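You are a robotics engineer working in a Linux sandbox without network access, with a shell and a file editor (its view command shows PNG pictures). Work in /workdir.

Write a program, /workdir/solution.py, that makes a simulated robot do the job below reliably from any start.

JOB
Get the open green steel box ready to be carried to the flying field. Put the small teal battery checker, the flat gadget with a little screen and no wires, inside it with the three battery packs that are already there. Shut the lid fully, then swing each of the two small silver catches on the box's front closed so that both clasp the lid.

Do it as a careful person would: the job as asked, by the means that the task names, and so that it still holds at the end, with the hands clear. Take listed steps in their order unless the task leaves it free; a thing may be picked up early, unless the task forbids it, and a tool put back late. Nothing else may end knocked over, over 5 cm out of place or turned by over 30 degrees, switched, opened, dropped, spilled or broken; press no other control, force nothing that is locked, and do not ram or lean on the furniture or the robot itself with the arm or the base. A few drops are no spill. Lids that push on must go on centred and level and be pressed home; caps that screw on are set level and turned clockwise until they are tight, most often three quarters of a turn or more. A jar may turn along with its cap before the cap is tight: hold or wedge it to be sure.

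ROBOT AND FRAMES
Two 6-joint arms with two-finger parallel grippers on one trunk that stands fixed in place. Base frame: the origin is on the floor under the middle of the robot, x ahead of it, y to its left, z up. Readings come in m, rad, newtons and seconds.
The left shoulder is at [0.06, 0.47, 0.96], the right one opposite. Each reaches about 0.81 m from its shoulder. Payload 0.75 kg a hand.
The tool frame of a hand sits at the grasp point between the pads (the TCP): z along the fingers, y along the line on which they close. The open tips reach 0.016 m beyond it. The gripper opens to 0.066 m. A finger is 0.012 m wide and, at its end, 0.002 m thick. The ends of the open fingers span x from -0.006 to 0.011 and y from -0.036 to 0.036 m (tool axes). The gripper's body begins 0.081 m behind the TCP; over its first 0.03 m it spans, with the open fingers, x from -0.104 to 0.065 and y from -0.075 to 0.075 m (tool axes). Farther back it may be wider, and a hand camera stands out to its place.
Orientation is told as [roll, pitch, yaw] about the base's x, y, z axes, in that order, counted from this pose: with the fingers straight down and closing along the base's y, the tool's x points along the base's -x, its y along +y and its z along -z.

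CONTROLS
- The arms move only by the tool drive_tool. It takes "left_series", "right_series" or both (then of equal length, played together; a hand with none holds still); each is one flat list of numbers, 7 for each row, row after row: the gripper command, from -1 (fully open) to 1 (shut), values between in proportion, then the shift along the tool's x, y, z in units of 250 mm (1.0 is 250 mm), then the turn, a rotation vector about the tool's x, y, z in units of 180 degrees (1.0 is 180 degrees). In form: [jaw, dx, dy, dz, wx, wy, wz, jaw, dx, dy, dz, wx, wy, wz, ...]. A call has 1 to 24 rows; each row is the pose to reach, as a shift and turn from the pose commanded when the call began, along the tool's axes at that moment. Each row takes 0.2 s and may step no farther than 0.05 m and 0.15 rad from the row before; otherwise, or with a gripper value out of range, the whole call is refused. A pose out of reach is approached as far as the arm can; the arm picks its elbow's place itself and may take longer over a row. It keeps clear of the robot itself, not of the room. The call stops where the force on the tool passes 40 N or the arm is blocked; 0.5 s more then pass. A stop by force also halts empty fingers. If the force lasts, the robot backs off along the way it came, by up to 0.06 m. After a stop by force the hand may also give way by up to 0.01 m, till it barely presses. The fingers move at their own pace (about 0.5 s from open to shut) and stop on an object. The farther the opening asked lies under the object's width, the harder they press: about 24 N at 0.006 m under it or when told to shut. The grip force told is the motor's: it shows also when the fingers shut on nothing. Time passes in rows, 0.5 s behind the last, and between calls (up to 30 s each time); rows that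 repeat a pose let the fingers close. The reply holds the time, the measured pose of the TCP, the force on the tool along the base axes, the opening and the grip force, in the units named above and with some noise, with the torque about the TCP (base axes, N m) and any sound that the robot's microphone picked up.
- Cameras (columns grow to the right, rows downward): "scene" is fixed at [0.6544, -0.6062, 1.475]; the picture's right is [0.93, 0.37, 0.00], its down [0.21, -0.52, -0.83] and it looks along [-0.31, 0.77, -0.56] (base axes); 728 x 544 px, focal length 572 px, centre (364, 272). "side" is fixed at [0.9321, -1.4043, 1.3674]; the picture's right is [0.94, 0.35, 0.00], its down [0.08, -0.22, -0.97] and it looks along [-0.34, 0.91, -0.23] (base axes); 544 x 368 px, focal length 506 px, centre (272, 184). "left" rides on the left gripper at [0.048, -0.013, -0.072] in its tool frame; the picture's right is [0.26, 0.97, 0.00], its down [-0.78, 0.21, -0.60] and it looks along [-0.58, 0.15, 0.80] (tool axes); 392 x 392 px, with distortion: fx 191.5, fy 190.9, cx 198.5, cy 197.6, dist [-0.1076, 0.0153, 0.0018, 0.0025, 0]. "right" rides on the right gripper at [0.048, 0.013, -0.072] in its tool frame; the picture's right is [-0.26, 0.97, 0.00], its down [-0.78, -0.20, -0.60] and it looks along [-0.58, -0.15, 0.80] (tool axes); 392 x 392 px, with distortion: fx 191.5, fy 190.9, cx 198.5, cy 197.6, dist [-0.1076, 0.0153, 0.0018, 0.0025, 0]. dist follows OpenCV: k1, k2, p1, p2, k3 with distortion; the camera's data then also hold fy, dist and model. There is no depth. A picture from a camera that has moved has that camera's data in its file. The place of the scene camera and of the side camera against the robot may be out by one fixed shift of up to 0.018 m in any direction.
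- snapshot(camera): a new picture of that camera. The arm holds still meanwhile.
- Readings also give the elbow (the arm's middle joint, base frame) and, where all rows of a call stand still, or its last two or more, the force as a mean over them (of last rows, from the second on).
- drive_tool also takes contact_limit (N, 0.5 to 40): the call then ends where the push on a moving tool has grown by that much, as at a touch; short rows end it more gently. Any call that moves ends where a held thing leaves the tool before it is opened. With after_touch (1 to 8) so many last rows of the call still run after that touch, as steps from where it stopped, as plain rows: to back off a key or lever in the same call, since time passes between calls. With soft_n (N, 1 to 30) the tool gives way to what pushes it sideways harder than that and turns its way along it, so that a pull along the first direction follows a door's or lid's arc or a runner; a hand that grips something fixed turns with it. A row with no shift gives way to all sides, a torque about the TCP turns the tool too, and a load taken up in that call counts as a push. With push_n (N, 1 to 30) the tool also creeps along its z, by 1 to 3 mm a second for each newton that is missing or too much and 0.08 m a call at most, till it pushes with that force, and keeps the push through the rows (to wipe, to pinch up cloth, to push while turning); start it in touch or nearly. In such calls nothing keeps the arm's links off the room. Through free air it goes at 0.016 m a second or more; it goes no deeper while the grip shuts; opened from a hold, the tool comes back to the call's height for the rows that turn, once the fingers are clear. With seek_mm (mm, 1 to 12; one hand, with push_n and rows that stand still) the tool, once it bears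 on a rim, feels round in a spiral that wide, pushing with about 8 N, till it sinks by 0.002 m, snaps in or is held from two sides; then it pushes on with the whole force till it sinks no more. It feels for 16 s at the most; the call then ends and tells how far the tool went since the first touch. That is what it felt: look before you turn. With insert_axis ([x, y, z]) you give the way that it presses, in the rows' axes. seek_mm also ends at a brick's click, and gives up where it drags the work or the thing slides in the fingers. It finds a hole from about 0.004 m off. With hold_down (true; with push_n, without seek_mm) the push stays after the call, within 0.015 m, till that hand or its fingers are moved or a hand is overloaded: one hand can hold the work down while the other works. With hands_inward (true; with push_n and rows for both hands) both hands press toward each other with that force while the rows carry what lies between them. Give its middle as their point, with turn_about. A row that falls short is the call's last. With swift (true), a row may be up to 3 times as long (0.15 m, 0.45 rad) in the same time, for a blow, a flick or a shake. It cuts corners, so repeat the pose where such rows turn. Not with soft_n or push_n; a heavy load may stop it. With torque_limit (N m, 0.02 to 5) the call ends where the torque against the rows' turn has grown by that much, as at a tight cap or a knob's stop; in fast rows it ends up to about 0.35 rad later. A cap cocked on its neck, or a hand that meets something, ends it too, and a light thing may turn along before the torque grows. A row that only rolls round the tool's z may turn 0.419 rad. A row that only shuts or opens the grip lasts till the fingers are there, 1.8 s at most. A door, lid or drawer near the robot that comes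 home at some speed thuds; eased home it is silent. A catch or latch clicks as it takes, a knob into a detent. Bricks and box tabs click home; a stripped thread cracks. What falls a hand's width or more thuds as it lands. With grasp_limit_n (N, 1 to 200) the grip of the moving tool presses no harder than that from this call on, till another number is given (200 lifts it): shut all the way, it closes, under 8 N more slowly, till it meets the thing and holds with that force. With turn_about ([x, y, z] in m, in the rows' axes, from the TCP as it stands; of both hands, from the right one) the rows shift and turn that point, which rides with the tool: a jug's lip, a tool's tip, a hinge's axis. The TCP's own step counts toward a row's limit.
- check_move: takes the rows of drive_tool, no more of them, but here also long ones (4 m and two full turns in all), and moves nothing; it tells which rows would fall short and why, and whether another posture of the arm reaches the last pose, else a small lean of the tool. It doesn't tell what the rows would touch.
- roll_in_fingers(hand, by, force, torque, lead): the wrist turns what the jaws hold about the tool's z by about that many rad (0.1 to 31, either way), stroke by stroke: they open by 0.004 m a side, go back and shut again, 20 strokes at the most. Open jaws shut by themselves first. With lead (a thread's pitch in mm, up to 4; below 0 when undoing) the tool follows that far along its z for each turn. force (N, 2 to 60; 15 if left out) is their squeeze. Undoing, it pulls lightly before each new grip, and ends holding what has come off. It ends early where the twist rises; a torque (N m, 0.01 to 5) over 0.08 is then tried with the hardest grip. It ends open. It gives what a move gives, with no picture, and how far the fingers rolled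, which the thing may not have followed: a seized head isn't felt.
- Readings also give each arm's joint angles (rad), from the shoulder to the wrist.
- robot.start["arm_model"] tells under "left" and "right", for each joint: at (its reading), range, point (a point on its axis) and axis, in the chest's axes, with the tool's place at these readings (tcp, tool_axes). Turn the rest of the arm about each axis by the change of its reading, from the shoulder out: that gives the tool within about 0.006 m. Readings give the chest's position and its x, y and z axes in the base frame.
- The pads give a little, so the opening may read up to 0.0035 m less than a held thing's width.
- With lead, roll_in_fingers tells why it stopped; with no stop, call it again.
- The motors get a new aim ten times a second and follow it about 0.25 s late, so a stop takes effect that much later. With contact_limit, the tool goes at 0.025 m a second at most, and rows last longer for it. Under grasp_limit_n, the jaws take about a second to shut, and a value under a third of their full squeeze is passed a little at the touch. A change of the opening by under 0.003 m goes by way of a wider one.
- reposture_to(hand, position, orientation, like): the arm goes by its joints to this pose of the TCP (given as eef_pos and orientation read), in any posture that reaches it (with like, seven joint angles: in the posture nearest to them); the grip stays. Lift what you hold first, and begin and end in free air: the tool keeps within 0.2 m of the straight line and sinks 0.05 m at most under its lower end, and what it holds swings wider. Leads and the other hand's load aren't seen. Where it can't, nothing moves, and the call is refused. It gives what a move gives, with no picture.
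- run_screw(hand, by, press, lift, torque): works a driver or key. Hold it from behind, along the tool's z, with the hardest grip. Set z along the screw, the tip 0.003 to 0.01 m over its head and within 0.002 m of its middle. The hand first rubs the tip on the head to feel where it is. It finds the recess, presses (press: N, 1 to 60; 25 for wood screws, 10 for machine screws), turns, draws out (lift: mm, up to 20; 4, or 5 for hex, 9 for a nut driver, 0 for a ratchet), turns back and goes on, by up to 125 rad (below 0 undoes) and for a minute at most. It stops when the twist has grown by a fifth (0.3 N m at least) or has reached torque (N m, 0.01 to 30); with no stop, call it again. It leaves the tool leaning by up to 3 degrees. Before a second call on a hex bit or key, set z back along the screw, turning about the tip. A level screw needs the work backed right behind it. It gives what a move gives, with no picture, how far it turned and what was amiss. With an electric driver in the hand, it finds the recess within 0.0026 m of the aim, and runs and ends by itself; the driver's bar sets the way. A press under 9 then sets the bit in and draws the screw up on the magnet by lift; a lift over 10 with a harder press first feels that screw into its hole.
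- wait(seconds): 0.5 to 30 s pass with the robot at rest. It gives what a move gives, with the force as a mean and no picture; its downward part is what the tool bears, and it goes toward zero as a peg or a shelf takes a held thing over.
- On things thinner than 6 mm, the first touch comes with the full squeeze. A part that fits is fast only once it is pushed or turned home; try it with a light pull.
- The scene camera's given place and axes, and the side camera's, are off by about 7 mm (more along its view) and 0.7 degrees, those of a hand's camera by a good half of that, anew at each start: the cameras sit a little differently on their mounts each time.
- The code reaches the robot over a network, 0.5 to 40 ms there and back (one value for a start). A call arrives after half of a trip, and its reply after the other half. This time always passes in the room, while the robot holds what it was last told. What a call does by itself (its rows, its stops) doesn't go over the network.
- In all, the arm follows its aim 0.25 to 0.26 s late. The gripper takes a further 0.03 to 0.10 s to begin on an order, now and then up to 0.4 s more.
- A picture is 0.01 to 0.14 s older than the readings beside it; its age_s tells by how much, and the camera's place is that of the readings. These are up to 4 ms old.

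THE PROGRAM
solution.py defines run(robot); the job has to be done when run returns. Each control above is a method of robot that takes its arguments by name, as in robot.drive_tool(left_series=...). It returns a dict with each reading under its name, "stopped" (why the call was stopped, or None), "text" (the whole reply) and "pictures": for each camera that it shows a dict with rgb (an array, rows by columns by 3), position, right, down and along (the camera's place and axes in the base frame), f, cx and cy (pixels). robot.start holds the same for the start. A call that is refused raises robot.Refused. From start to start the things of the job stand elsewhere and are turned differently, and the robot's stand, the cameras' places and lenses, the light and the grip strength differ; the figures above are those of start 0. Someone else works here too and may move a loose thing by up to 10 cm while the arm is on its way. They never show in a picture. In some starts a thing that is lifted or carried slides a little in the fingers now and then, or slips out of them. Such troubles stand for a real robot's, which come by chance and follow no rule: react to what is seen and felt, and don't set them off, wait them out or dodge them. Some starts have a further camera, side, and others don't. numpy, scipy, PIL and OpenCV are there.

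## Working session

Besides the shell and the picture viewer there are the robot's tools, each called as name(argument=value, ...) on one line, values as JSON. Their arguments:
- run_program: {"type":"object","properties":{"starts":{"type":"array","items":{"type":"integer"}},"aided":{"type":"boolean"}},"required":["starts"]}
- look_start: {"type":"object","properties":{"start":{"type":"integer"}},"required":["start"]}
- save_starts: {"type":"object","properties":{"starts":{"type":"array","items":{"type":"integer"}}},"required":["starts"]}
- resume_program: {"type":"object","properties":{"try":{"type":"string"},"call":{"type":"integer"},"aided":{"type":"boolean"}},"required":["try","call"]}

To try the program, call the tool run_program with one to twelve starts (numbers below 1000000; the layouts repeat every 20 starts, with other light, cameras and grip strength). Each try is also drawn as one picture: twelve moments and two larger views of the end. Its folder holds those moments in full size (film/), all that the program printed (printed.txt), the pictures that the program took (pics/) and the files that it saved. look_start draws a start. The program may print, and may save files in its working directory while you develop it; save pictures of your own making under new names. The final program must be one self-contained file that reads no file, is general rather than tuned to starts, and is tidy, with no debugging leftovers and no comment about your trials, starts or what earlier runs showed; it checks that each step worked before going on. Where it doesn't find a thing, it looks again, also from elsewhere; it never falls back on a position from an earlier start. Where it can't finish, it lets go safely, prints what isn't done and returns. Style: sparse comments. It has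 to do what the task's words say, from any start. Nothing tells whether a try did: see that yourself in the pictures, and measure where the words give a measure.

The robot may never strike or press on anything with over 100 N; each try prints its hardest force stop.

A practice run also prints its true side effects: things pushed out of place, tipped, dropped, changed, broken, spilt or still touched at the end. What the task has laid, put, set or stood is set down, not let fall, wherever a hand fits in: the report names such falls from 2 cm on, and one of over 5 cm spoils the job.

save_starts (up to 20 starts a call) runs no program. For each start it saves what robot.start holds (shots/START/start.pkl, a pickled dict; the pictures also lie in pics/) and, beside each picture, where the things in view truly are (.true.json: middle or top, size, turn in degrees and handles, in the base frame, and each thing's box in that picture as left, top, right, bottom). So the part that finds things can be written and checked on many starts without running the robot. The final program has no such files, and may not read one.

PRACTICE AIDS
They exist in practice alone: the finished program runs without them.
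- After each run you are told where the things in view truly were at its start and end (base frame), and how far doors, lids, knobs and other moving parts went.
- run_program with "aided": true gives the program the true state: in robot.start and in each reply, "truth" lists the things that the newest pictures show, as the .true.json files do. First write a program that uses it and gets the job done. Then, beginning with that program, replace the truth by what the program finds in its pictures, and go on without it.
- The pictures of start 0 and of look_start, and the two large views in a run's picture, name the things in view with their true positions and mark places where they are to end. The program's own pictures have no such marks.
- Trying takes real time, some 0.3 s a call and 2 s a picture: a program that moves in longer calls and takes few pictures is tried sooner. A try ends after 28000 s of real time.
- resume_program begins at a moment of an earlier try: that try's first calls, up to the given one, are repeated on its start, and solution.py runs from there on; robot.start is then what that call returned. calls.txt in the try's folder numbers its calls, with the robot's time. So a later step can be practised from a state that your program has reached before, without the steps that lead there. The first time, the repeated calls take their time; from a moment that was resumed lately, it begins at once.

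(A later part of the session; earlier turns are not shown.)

View /workdir/v/m0.png

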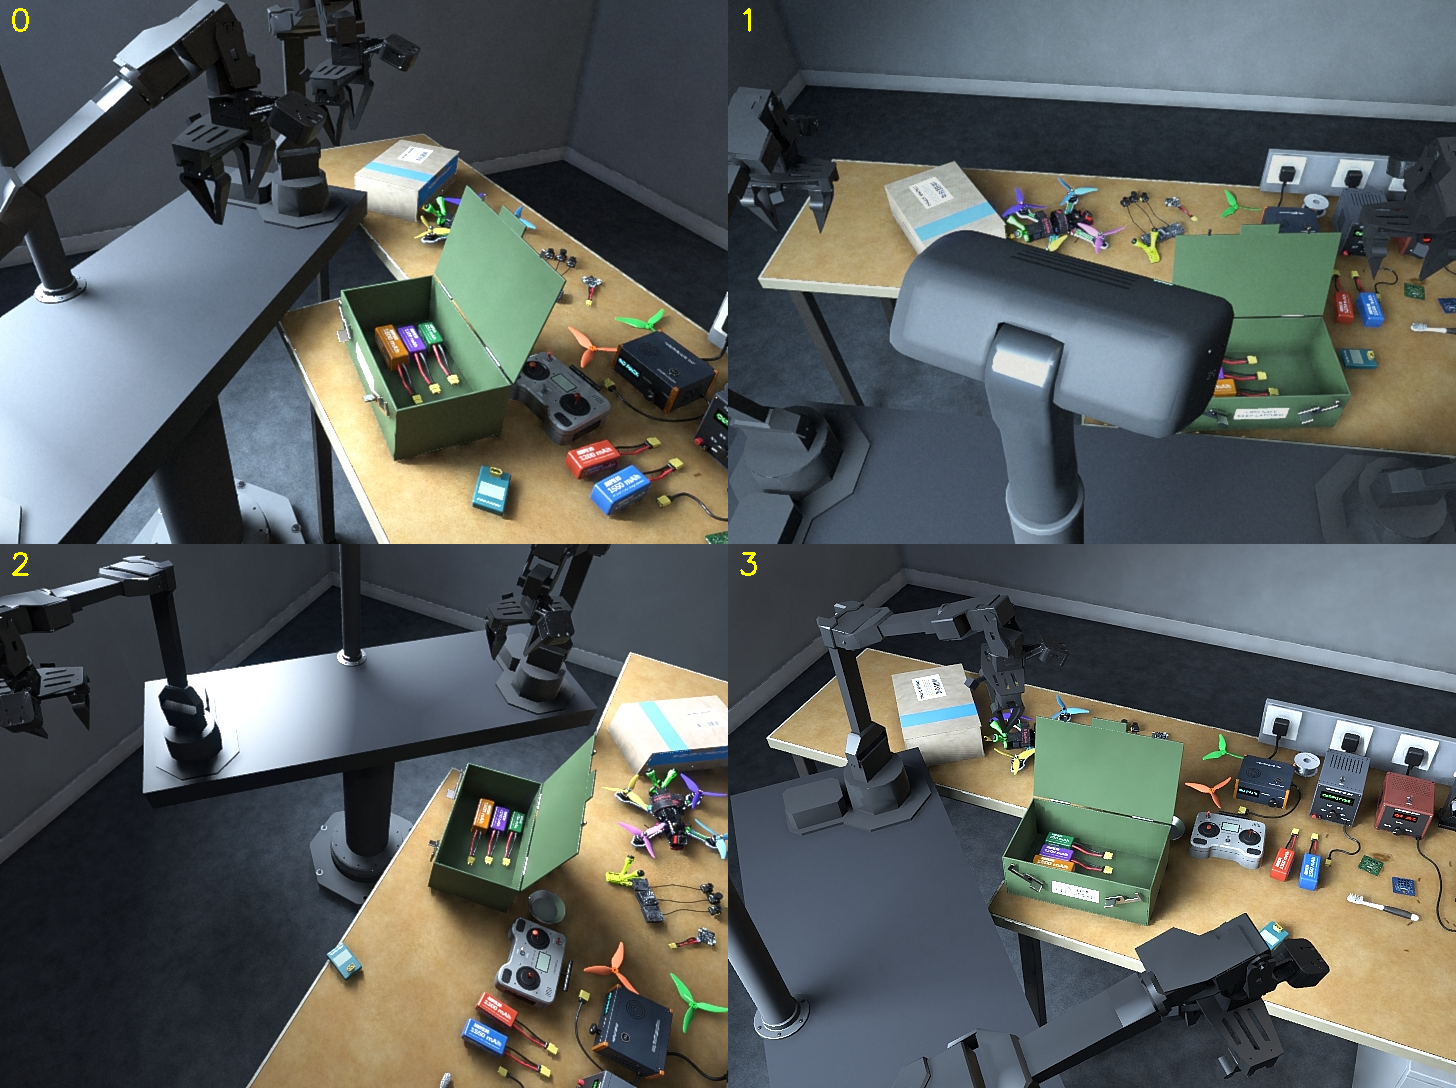

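View /workdir/v/m8.png

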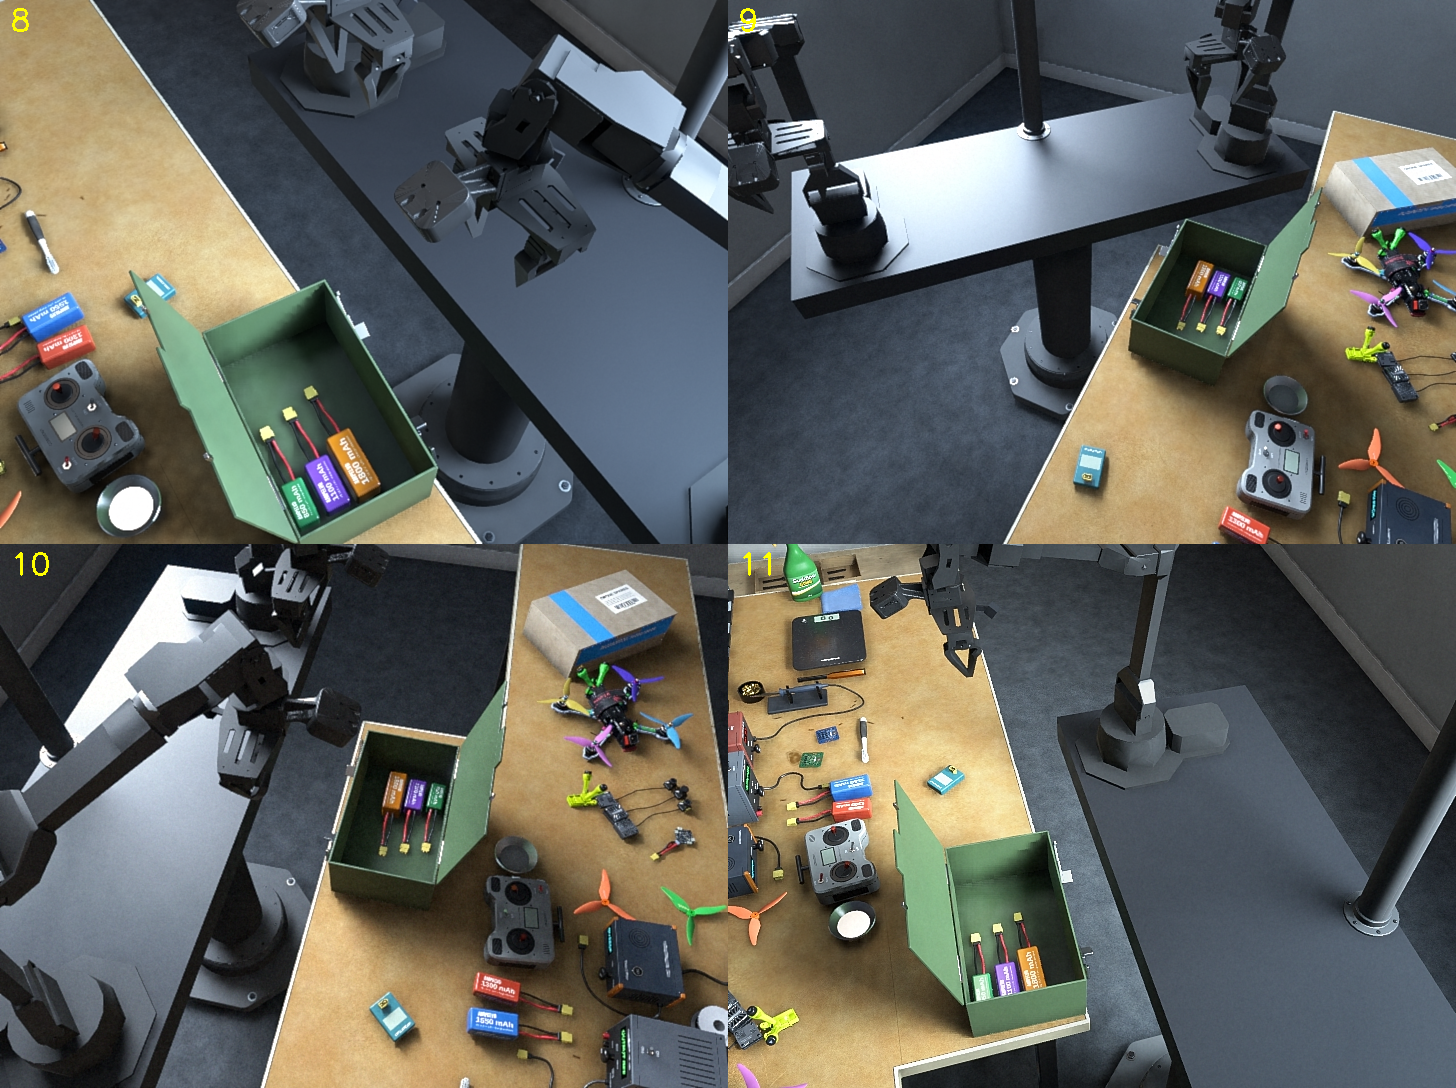

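View /workdir/v/m4.png

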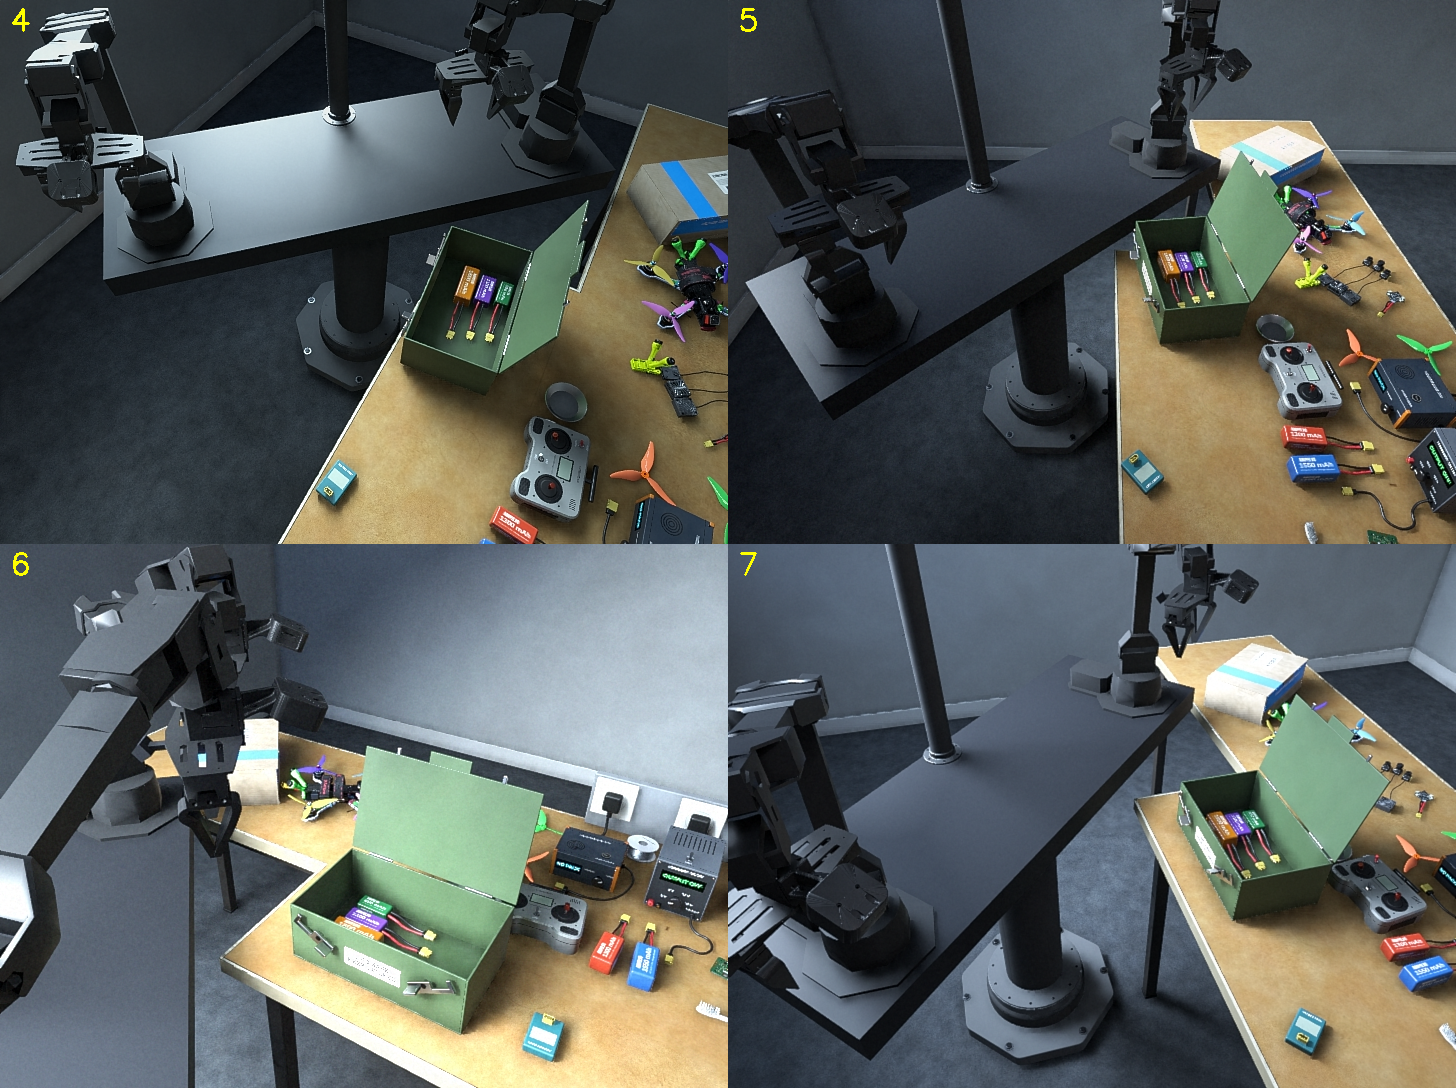

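View /workdir/v/m12.png

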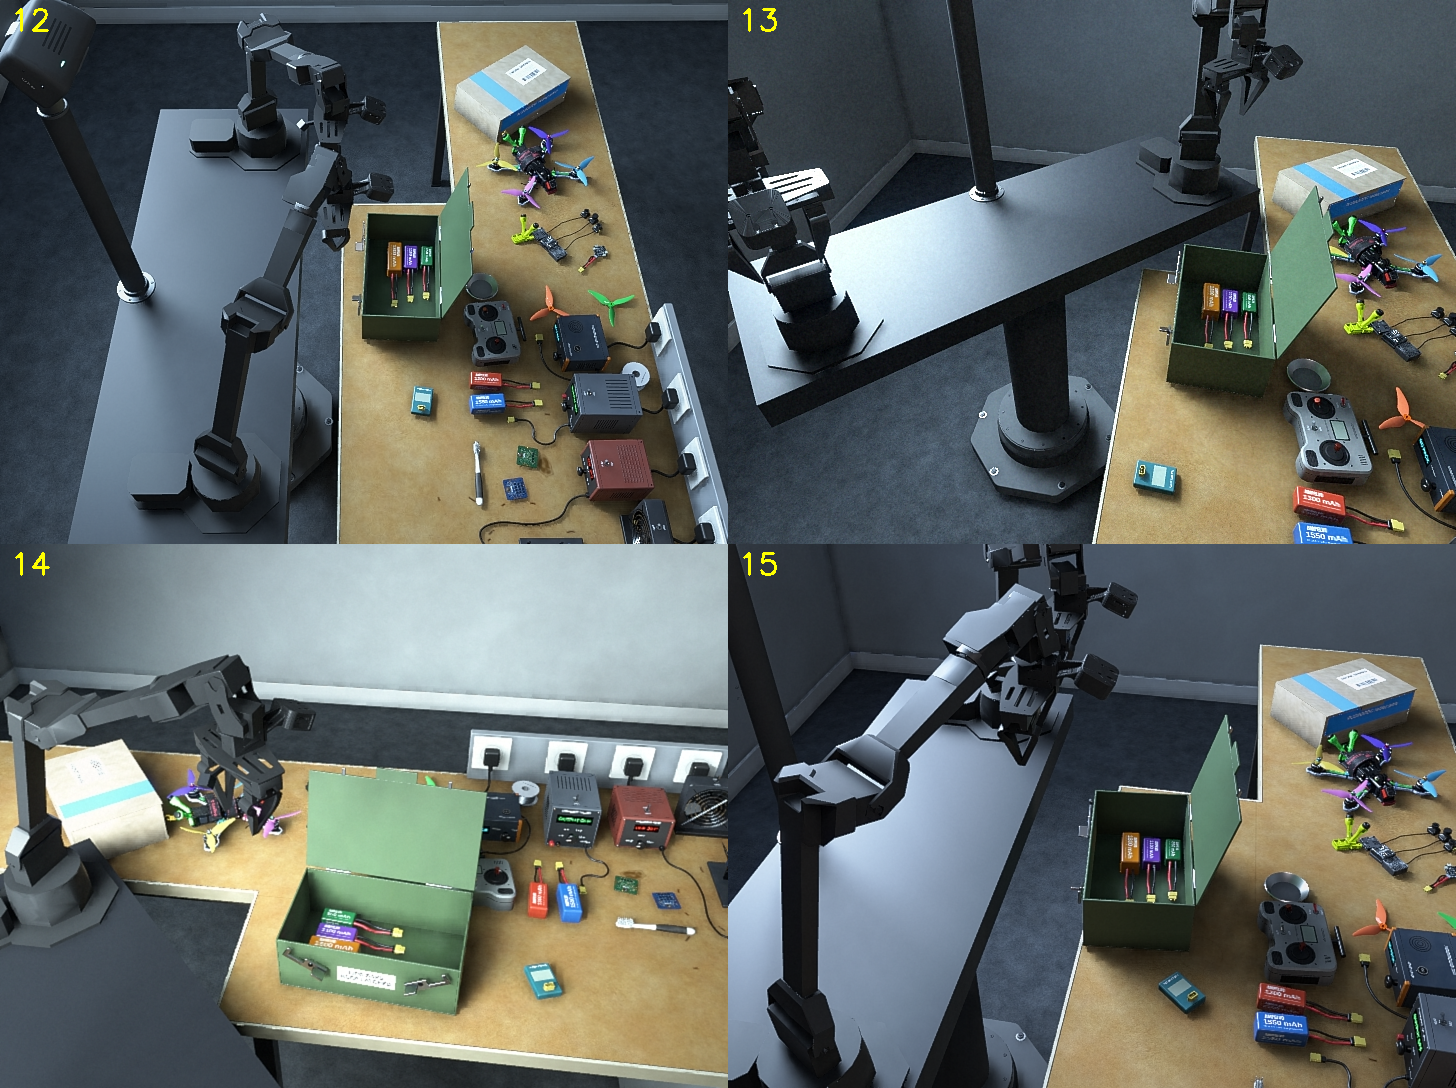

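View /workdir/v/m16.png

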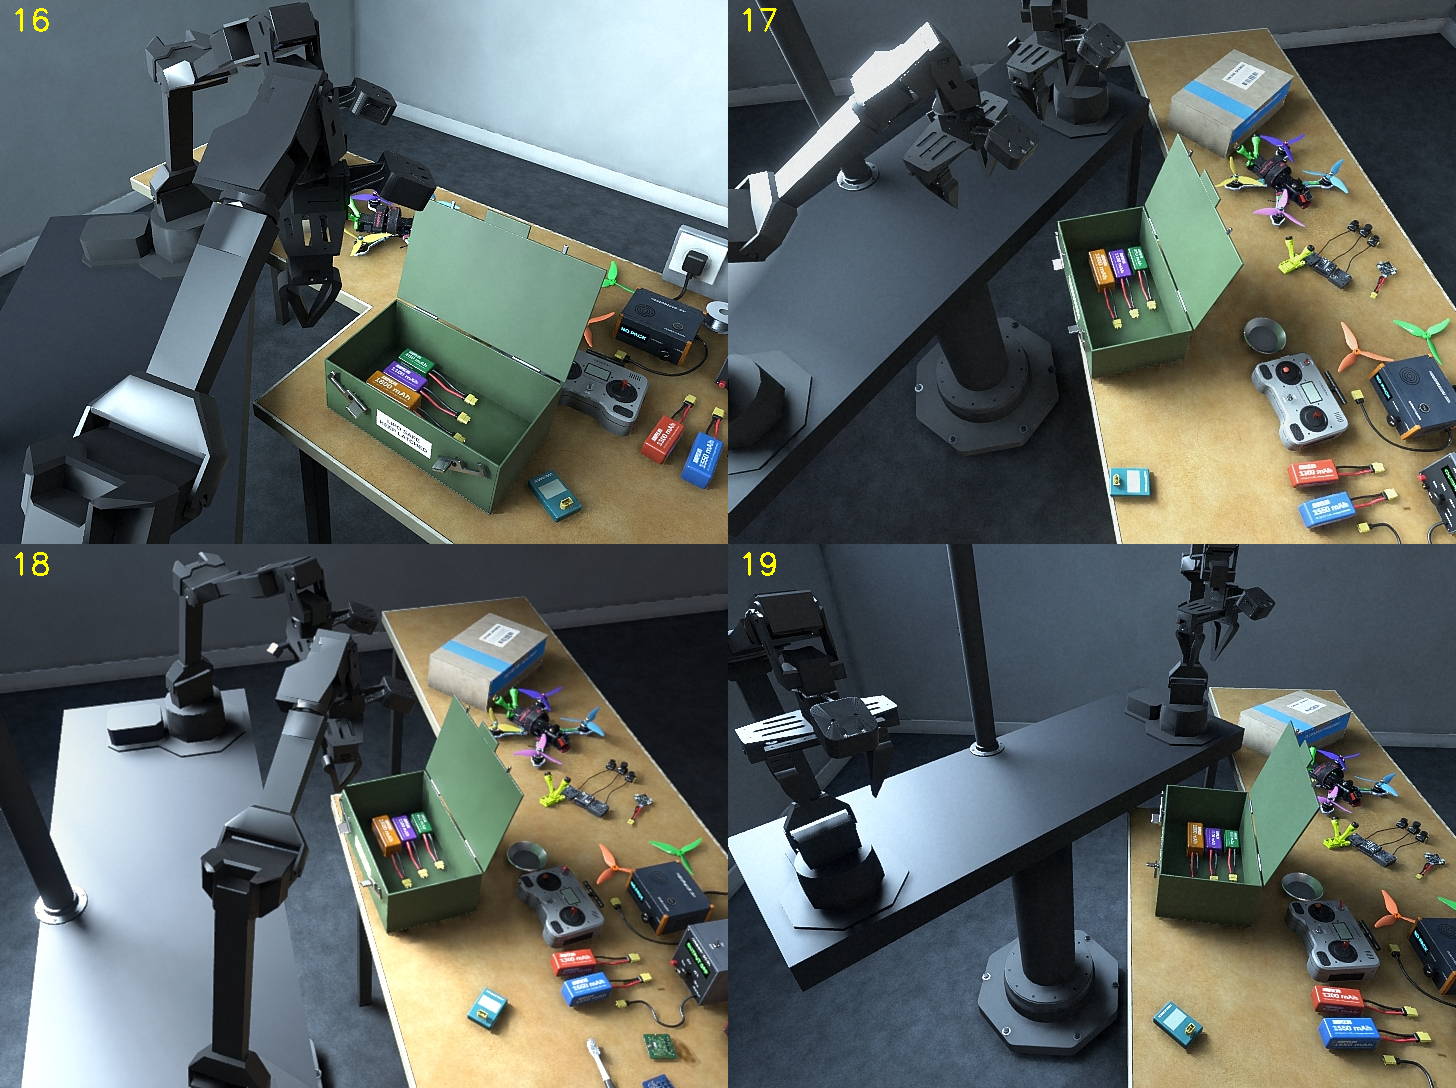

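```bash
cd /workdir; python3 -c "
import cv2,numpy as np
a=cv2.imread('shots/16/pics/000_scene.png')[180:520,300:620]
b=cv2.imread('shots/14/pics/000_scene.png')[200:480,260:520]
c=cv2.imread('shots/6/pics/000_scene.png')[190:500,280:560]
cv2.imwrite('v/z.png',np.hstack([cv2.resize(x,None,fx=900/x.shape[0],fy=900/x.shape[0],interpolation=cv2.INTER_CUBIC)[:900] for x in (a,b)]))
"
```

```text
(no output)
```

View /workdir/v/z.png

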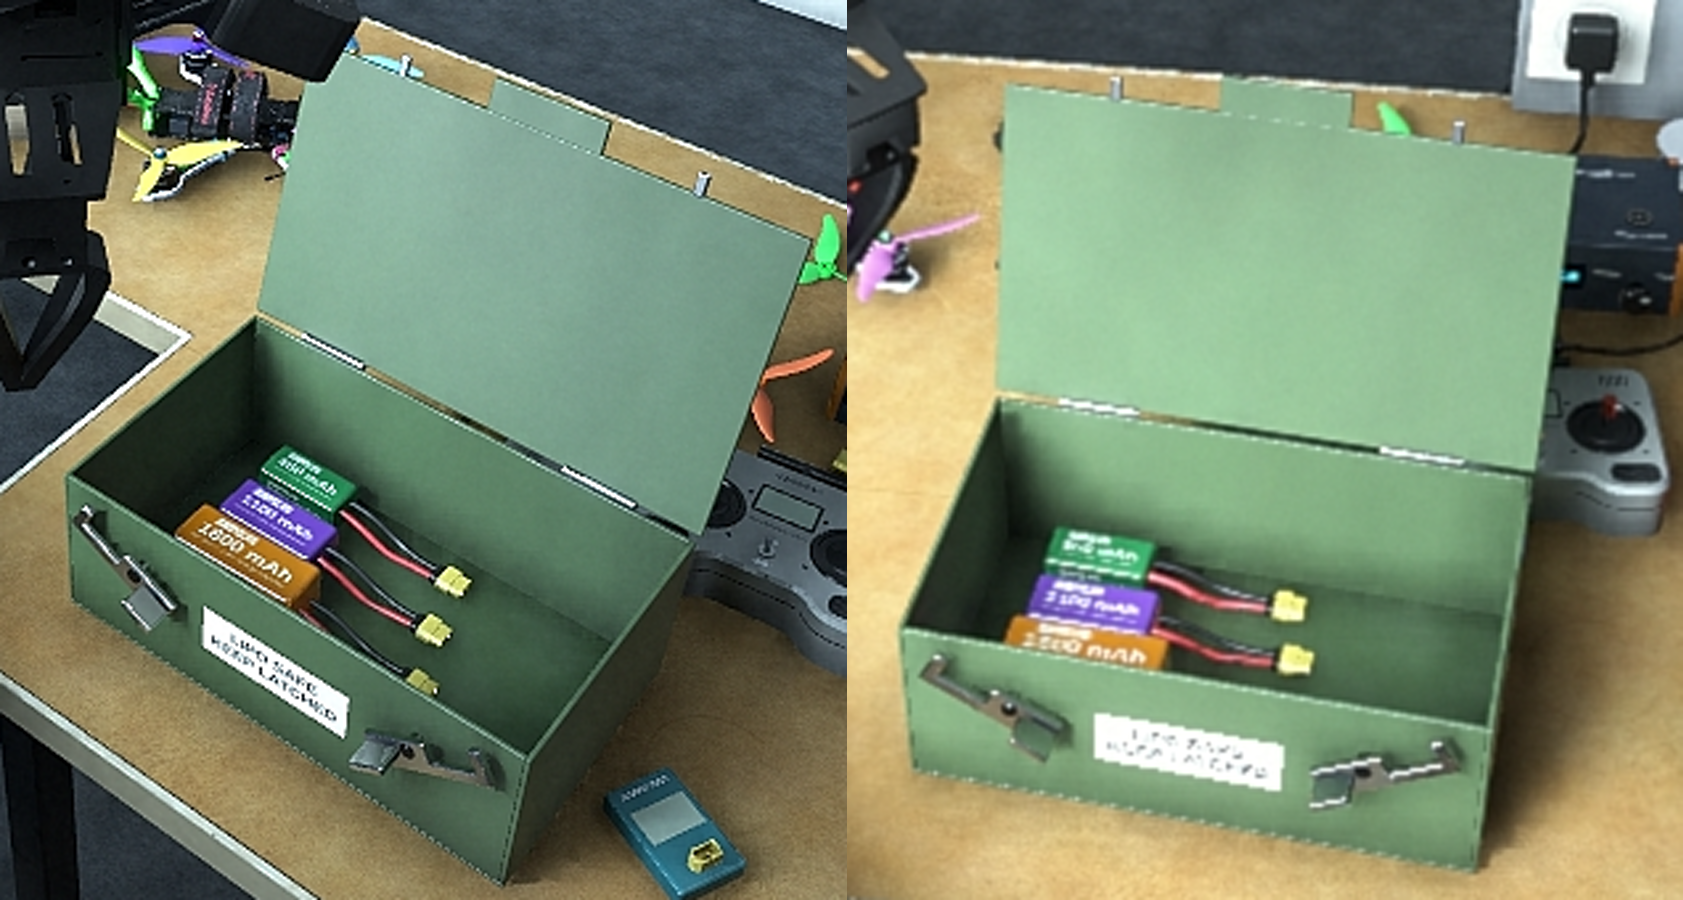

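```bash
cd /workdir; cat > camvar.py <<'E'
import pickle,numpy as np
from scipy.spatial.transform import Rotation as Rot
np.set_printoptions(precision=3,suppress=True,linewidth=200)
R0=np.diag([-1.,1,-1])
for i in range(20):
    s=pickle.load(open(f'shots/{i}/start.pkl','rb'))
    P=s['pictures']
    out=[]
    for h in('left','right'):
        R=Rot.from_euler('xyz',s[h+'_orientation']).as_matrix()@R0
        c=P[h]
        out.append(f"{R.T@(c['position']-s[h+'_eef_pos'])} {R.T@c['along']} f{c['f']} {c['rgb'].shape[:2]}")
    print(i,*out,'| scene',P['scene']['position'],P['scene']['f'],'side',P['side']['position'] if 'side' in P else None)
print(s.keys())
E
python3 camvar.py; python3 -c "
import cv2,numpy as np
ims=[cv2.imread(f'shots/{i}/pics/000_{c}.png') for i in (0,1,6,8,12,16) for c in ('left','right')]
cv2.imwrite('v/h.png',np.vstack([np.hstack(ims[k:k+4]) for k in (0,4,8)]))
"
```

```text
0 [ 0.048 -0.012 -0.072] [-0.576  0.151  0.803] f191.5 (392, 392) [ 0.048  0.013 -0.072] [-0.577 -0.154  0.802] f191.5 (392, 392) | scene [ 0.654 -0.606  1.475] 572.0 side [ 0.932 -1.404  1.367]
1 [ 0.047 -0.013 -0.072] [-0.579  0.152  0.801] f191.5 (392, 392) [ 0.047  0.013 -0.071] [-0.577 -0.153  0.802] f191.5 (392, 392) | scene [-0.392 -0.057  1.825] 635.6 side [ 0.344 -1.308  1.581]
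2 [ 0.047 -0.013 -0.072] [-0.576  0.154  0.803] f191.5 (392, 392) [ 0.048  0.013 -0.072] [-0.576 -0.152  0.803] f191.5 (392, 392) | scene [ 0.988 -0.286  1.719] 475.1 side [ 1.386 -0.876  1.246]
3 [ 0.047 -0.013 -0.072] [-0.577  0.152  0.802] f191.5 (392, 392) [ 0.048  0.013 -0.072] [-0.577 -0.153  0.802] f191.5 (392, 392) | scene [ 0.006 -0.808  1.947] 747.3 side [ 1.002 -0.562  1.351]
4 [ 0.048 -0.012 -0.073] [-0.577  0.152  0.802] f191.5 (392, 392) [ 0.048  0.014 -0.072] [-0.577 -0.154  0.802] f191.5 (392, 392) | scene [ 0.916 -0.247  1.709] 512.6 side [ 0.703 -0.876  1.265]
5 [ 0.049 -0.014 -0.073] [-0.576  0.155  0.803] f191.5 (392, 392) [ 0.047  0.012 -0.07 ] [-0.577 -0.149  0.803] f191.5 (392, 392) | scene [ 0.829 -0.58   1.575] 481.6 side [ 0.673 -1.229  1.309]
6 [ 0.049 -0.014 -0.072] [-0.576  0.153  0.803] f191.5 (392, 392) [ 0.049  0.012 -0.072] [-0.577 -0.151  0.803] f191.5 (392, 392) | scene [ 0.261 -0.656  1.485] 611.0 side [ 0.96  -1.038  1.203]
7 [ 0.048 -0.012 -0.073] [-0.578  0.153  0.802] f191.5 (392, 392) [ 0.048  0.013 -0.072] [-0.578 -0.153  0.802] f191.5 (392, 392) | scene [ 0.693 -0.8    1.621] 578.6 side [ 1.161 -0.498  1.397]
8 [ 0.047 -0.013 -0.072] [-0.577  0.151  0.803] f191.5 (392, 392) [ 0.048  0.012 -0.072] [-0.576 -0.154  0.803] f191.5 (392, 392) | scene [0.591 0.38  1.717] 747.3 side [ 0.04  -0.815  1.357]
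9 [ 0.049 -0.014 -0.072] [-0.578  0.153  0.802] f191.5 (392, 392) [ 0.049  0.012 -0.072] [-0.577 -0.153  0.802] f191.5 (392, 392) | scene [ 0.937 -0.274  1.638] 516.8 side [ 1.3   -1.238  1.589]
10 [ 0.047 -0.013 -0.072] [-0.578  0.153  0.802] f191.5 (392, 392) [ 0.048  0.012 -0.072] [-0.578 -0.152  0.802] f191.5 (392, 392) | scene [ 0.499 -0.594  1.709] 580.6 side [-0.041 -0.828  1.28 ]
11 [ 0.048 -0.012 -0.072] [-0.578  0.151  0.802] f191.5 (392, 392) [ 0.048  0.013 -0.072] [-0.578 -0.155  0.801] f191.5 (392, 392) | scene [0.447 0.541 1.866] 747.3 side [-0.603 -0.566  1.306]
12 [ 0.049 -0.014 -0.072] [-0.578  0.153  0.801] f191.5 (392, 392) [ 0.049  0.013 -0.072] [-0.577 -0.153  0.802] f191.5 (392, 392) | scene [ 0.325 -0.964  2.309] 747.3 side [ 0.368 -0.835  1.261]
13 [ 0.049 -0.014 -0.072] [-0.576  0.153  0.803] f191.5 (392, 392) [ 0.049  0.013 -0.072] [-0.577 -0.152  0.802] f191.5 (392, 392) | scene [ 0.914 -0.459  1.57 ] 534.2 side [ 0.794 -1.139  1.335]
14 [ 0.049 -0.013 -0.072] [-0.575  0.154  0.803] f191.5 (392, 392) [ 0.049  0.013 -0.072] [-0.576 -0.152  0.803] f191.5 (392, 392) | scene [-0.088 -0.594  1.754] 747.3 side [ 0.737 -0.944  1.31 ]
15 [ 0.049 -0.014 -0.073] [-0.576  0.156  0.803] f191.5 (392, 392) [ 0.049  0.013 -0.072] [-0.576 -0.15   0.803] f191.5 (392, 392) | scene [ 0.49  -0.954  1.716] 747.3 side [ 0.293 -1.518  1.502]
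16 [ 0.048 -0.013 -0.072] [-0.576  0.153  0.803] f191.5 (392, 392) [ 0.048  0.013 -0.072] [-0.576 -0.153  0.803] f191.5 (392, 392) | scene [ 0.296 -0.563  1.553] 634.1 side [ 0.721 -1.035  1.325]
17 [ 0.048 -0.012 -0.072] [-0.576  0.153  0.803] f191.5 (392, 392) [ 0.048  0.013 -0.072] [-0.576 -0.154  0.803] f191.5 (392, 392) | scene [ 0.718 -0.423  1.68 ] 541.5 side [ 0.729 -1.059  1.458]
18 [ 0.05  -0.013 -0.072] [-0.577  0.153  0.802] f191.5 (392, 392) [ 0.049  0.013 -0.072] [-0.576 -0.153  0.803] f191.5 (392, 392) | scene [ 0.129 -0.919  1.868] 747.3 side [ 0.496 -0.865  1.309]
19 [ 0.048 -0.014 -0.072] [-0.578  0.153  0.801] f191.5 (392, 392) [ 0.049  0.013 -0.072] [-0.578 -0.154  0.802] f191.5 (392, 392) | scene [ 0.843 -0.585  1.487] 508.7 side [-0.296  0.424  1.374]
dict_keys(['stopped', 'text', 'clock', 'left_eef_pos', 'left_orientation', 'left_ft_force', 'left_torque', 'left_gripper_width', 'left_gripper_force', 'left_joint angles', 'left_elbow', 'right_eef_pos', 'right_orientation', 'right_ft_force', 'right_torque', 'right_gripper_width', 'right_gripper_force', 'right_joint angles', 'right_elbow', 'chest position', 'chest axes', 'pictures', 'arm_model'])
```

View /workdir/v/h.png

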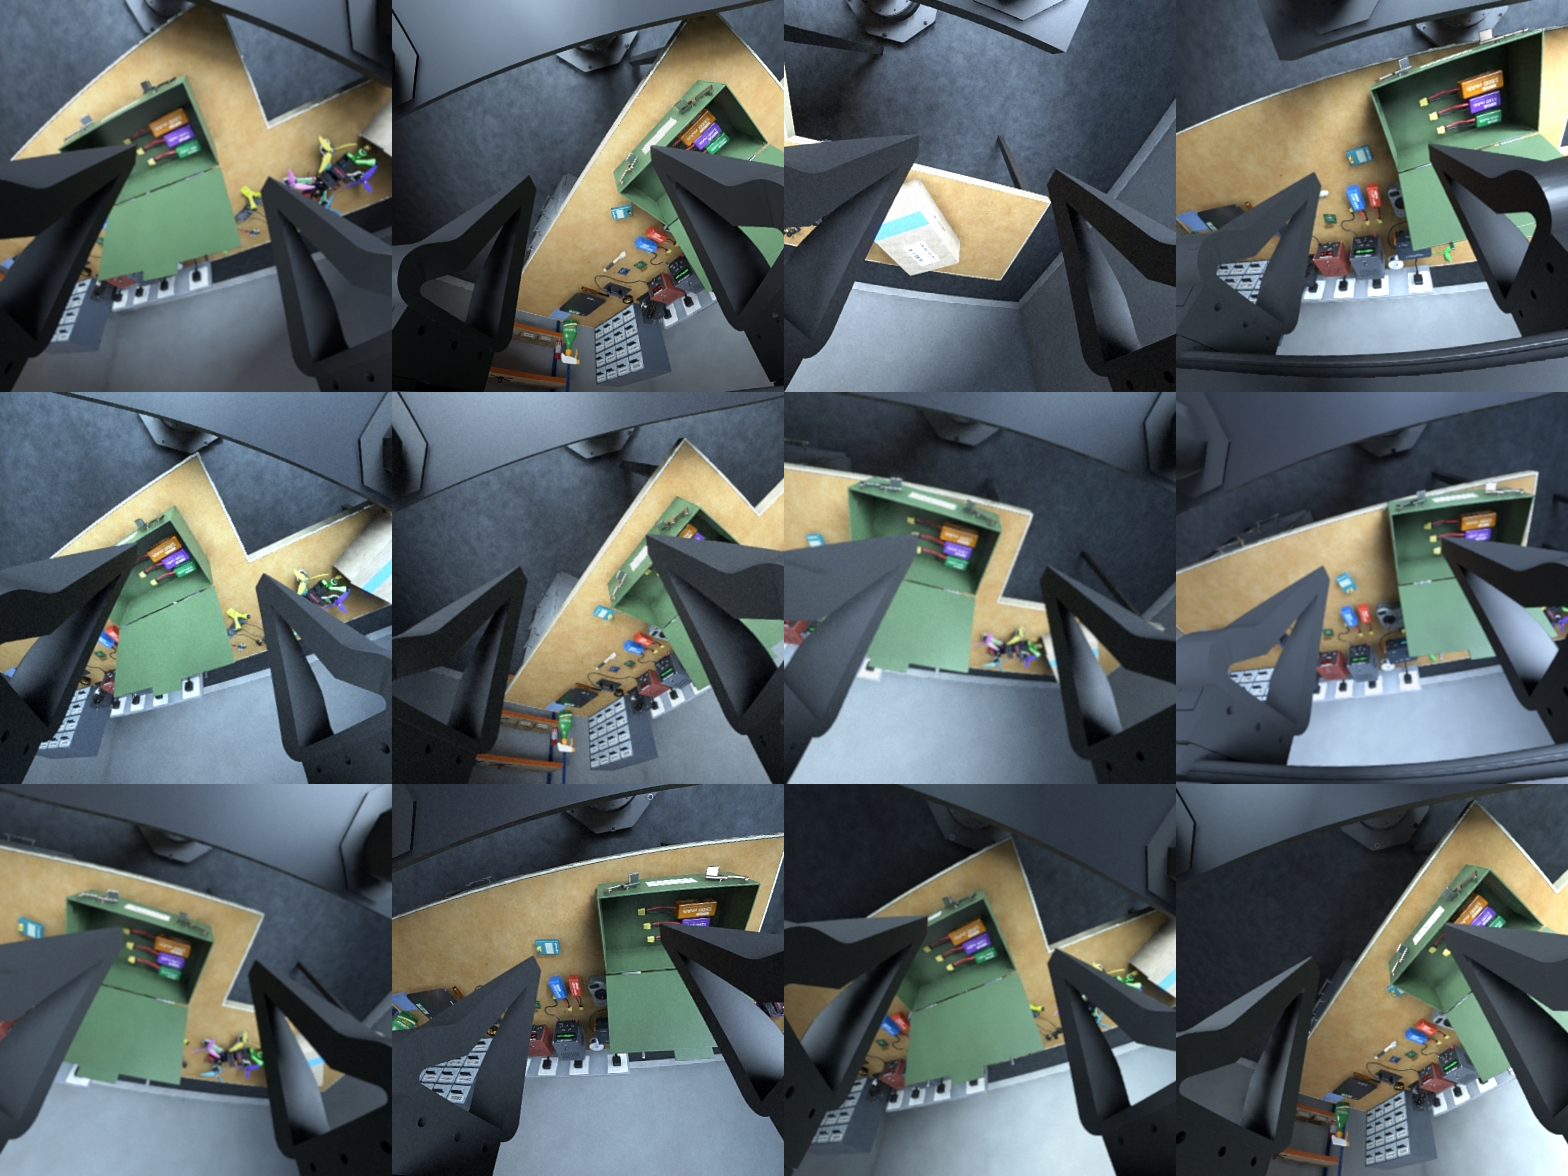

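```bash
cd /workdir; mkdir -p dev; cat > dev/base.py <<'E'
import numpy as np, cv2, pickle, json, time
from scipy.spatial.transform import Rotation as Rot
np.set_printoptions(precision=4,suppress=True,linewidth=200)
DOWN=np.diag([-1.,1,-1]); UP=np.array([0,0,1.])
def unit(v):
    v=np.asarray(v,float); return v/np.linalg.norm(v)
def rotv(v): return Rot.from_rotvec(v).as_matrix()
def rotz(a): return rotv([0,0,a])
def pose(p,R=np.eye(3)):
    T=np.eye(4);T[:3,:3]=R;T[:3,3]=p;return T
def inv(T): return pose(-T[:3,:3].T@T[:3,3],T[:3,:3].T)
def app(T,p): return np.asarray(p,float)@T[:3,:3].T+T[:3,3]
def frame(z,x):
    z=unit(z);x=unit(np.asarray(x,float)-z*np.dot(x,z));return np.column_stack([x,np.cross(z,x),z])
def tool(r,h): return pose(r[h+'_eef_pos'],Rot.from_euler('xyz',r[h+'_orientation']).as_matrix()@DOWN)
class Rig:
    def __init__(s,robot):
        s.robot=robot;s.r=robot.start;s.jaw={'left':-1.,'right':-1.};s.n=0;s.log=[]
    def T(s,h): return tool(s.r,h)
    def call(s,name,**k):
        s.r=getattr(s.robot,name)(**k);return s.r
    def rows(s,h,T,step=0.04,turn=0.12):
        D=inv(s.T(h))@T;w=Rot.from_matrix(D[:3,:3]).as_rotvec()
        n=max(1,int(np.ceil(max(np.linalg.norm(D[:3,3])/step,np.linalg.norm(w)/turn))))
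        return D[:3,3],w,n
    def move(s,h,T,step=0.04,turn=0.12,hold=1,**k):
        while True:
            d,w,n=s.rows(h,T,step,turn);m=min(n,24-hold)
            fr=[(i+1)/n for i in range(m)];fr+=[fr[-1]]*hold
            ser=[float(x) for f in fr for x in (s.jaw[h],*(d*f/0.25),*(w*f/np.pi))]
            s.call('drive_tool',**{h+'_series':ser},**k)
            if m==n or s.r['stopped']: break
        E=inv(T)@s.T(h)
        print(h,'err mm',(s.T(h)[:3,3]-T[:3,3])*1000,'deg',np.degrees(Rot.from_matrix(E[:3,:3]).as_rotvec()).round(1),'F',s.r[h+'_ft_force'],'stop',s.r['stopped'],'t',s.r['clock'],list(s.r.get('pictures',{})))
        return s.r
    def grip(s,h,j,n=4,**k):
        s.jaw[h]=j;s.call('drive_tool',**{h+'_series':[j,0,0,0,0,0,0]*n},**k);print('grip',s.r[h+'_gripper_width'],s.r[h+'_gripper_force'])
    def snap(s,c,tag=''):
        r=s.call('snapshot',camera=c);s.log.append((tag,c,r));return r['pictures'][c]
    def save(s): pickle.dump((s.robot.start,s.log),open('log.pkl','wb'))
def truth(r,name):
    return [t for t in r['truth'] if t['name']==name][0]
def true_box(r):
    b=truth(r,'battery safety box');return pose([*b['centre'][:2],b['foot_top_z'][0]],rotz(np.radians(b['yaw'])))
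E
cat > dev/e1.py <<'E'
def run(robot):
    g=Rig(robot)
    print(type(robot.start['truth']), str(robot.start['truth'])[:300])
    B=true_box(robot.start);c=truth(robot.start,'battery checker')
    g.snap('left','s');print(g.r['text']);print(g.r.keys())
    g.move('right',pose([0.35,-0.35,1.05],DOWN))
    print(g.r['text'])
    # left looks at the front of the box
    for p,t in (([-0.02,-0.13,0.25],0),([-0.075,-0.14,0.14],15),([-0.075,-0.135,0.09],20)):
        t=np.radians(t)
        T=B@pose(p,frame([0,np.sin(t),-np.cos(t)],[0,-1,0]))
        g.move('left',T);g.move('left',T);g.snap('left','front');g.snap('scene')
    g.grip('left',1);g.snap('left','shut')
    g.move('left',B@pose([-0.1,-0.13,0.25],frame([0,0,-1],[0,-1,0])))
    C=np.array(c['centre']);rad=unit([C[0]-0.06,C[1]+0.47,0])
    t=np.radians(45);z=rad*np.sin(t)-UP*np.cos(t)
    for d in (0.15,0.07):
        T=pose(C-z*d+UP*0.01,frame(z,-rad));g.move('right',T);g.move('right',T);g.snap('right','chk');g.snap('scene')
    g.save()
E
cat dev/base.py dev/e1.py > solution.py
```

```text
(no output)
```

run_program(starts=[0], aided=true)

```text
start 0: the program crashed; ended at 0 s after 1 calls; force stops 0; side effects: none; picture: runs/002_start0/film.png
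truly, at the start (base frame, m): battery checker middle [0.631, -0.071, 0.761], turned 0.0 degrees; battery safety box middle [0.461, 0.102, 0.805], turned -52.0 degrees; safety box lid middle [0.553, 0.175, 0.952], turned to 105.0 degrees (shut 0.0, open 105.0); left box catch middle [0.325, 0.113, 0.823], turned to 60.0 degrees (shut 0.0, open 60.0); right box catch middle [0.441, -0.033, 0.823], turned to 60.0 degrees (shut 0.0, open 60.0); battery pack middle [0.402, 0.148, 0.77], turned -50.0 degrees; battery pack middle [0.431, 0.179, 0.765], turned -52.0 degrees; battery pack middle [0.459, 0.209, 0.765], turned -53.0 degrees; red battery wire middle [0.447, 0.086, 0.761]; red battery wire middle [0.469, 0.122, 0.761]; black battery wire middle [0.455, 0.092, 0.761]; black battery wire middle [0.477, 0.129, 0.761]; red battery wire middle [0.493, 0.156, 0.761]; black battery wire middle [0.501, 0.162, 0.761]
truly, at the end (base frame, m): battery checker middle [0.631, -0.071, 0.761], turned 0.0 degrees; battery safety box middle [0.461, 0.102, 0.805], turned -52.0 degrees; safety box lid middle [0.553, 0.175, 0.952], turned to 105.0 degrees (shut 0.0, open 105.0); left box catch middle [0.325, 0.113, 0.823], turned to 60.0 degrees (shut 0.0, open 60.0); right box catch middle [0.441, -0.033, 0.823], turned to 60.0 degrees (shut 0.0, open 60.0); battery pack middle [0.402, 0.148, 0.77], turned -50.0 degrees; battery pack middle [0.431, 0.179, 0.765], turned -52.0 degrees; battery pack middle [0.459, 0.209, 0.765], turned -53.0 degrees; red battery wire middle [0.447, 0.086, 0.761]; red battery wire middle [0.469, 0.122, 0.761]; black battery wire middle [0.455, 0.092, 0.761]; black battery wire middle [0.477, 0.129, 0.761]; red battery wire middle [0.493,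 0.156, 0.761]; black battery wire middle [0.501, 0.162, 0.761]
truly, parts that move: safety box lid turns from 0 (shut) to 105 (open) degrees: 105 at the start, 105 to 105 on the way, 105 at the end; left box catch turns from 0 (shut) to 60 (open) degrees: 60 at the start, 60 to 60 on the way, 60 at the end; right box catch turns from 0 (shut) to 60 (open) degrees: 60 at the start, 60 to 60 on the way, 60 at the end
<class 'list'> [{'name': 'battery checker', 'centre': [0.631, -0.071, 0.761], 'size': [0.044, 0.066, 0.023], 'yaw': 0.0, 'tilt': 0, 'foot_top_z': [0.75, 0.773]}, {'name': 'battery safety box', 'centre': [0.461, 0.102, 0.805], 'size': [0.3, 0.18, 0.11], 'yaw': -52.0, 'tilt': 0, 'foot_top_z': [0.75, 0.86]}, {'name':
taken
dict_keys(['stopped', 'text', 'taken', 'truth', 'pictures'])
Traceback (most recent call last):
  File "solution.py", line 50, in run
    g.move('right',pose([0.35,-0.35,1.05],DOWN))
    ~~~~~~^^^^^^^^^^^^^^^^^^^^^^^^^^^^^^^^^^^^^^
  File "solution.py", line 28, in move
    d,w,n=s.rows(h,T,step,turn);m=min(n,24-hold)
          ~~~~~~^^^^^^^^^^^^^^^
  File "solution.py", line 23, in rows
    D=inv(s.T(h))@T;w=Rot.from_matrix(D[:3,:3]).as_rotvec()
          ~~~^^^
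  File "solution.py", line 19, in T
    def T(s,h): return tool(s.r,h)
                       ~~~~^^^^^^^
  File "solution.py", line 15, in tool
    def tool(r,h): return pose(r[h+'_eef_pos'],Rot.from_euler('xyz',r[h+'_orientation']).as_matrix()@DOWN)
                               ~^^^^^^^^^^^^^^
KeyError: 'right_eef_pos'
```

```bash
cd /workdir; python3 - <<'E'
s=open('dev/base.py').read()
s=s.replace("r=s.call('snapshot',camera=c);s.log.append((tag,c,r));return r['pictures'][c]","r=s.robot.snapshot(camera=c);s.log.append((tag,c,{**s.r,**r}));return r['pictures'][c]")
open('dev/base.py','w').write(s)
E
cat dev/base.py dev/e1.py > solution.py
```

```text
(no output)
```

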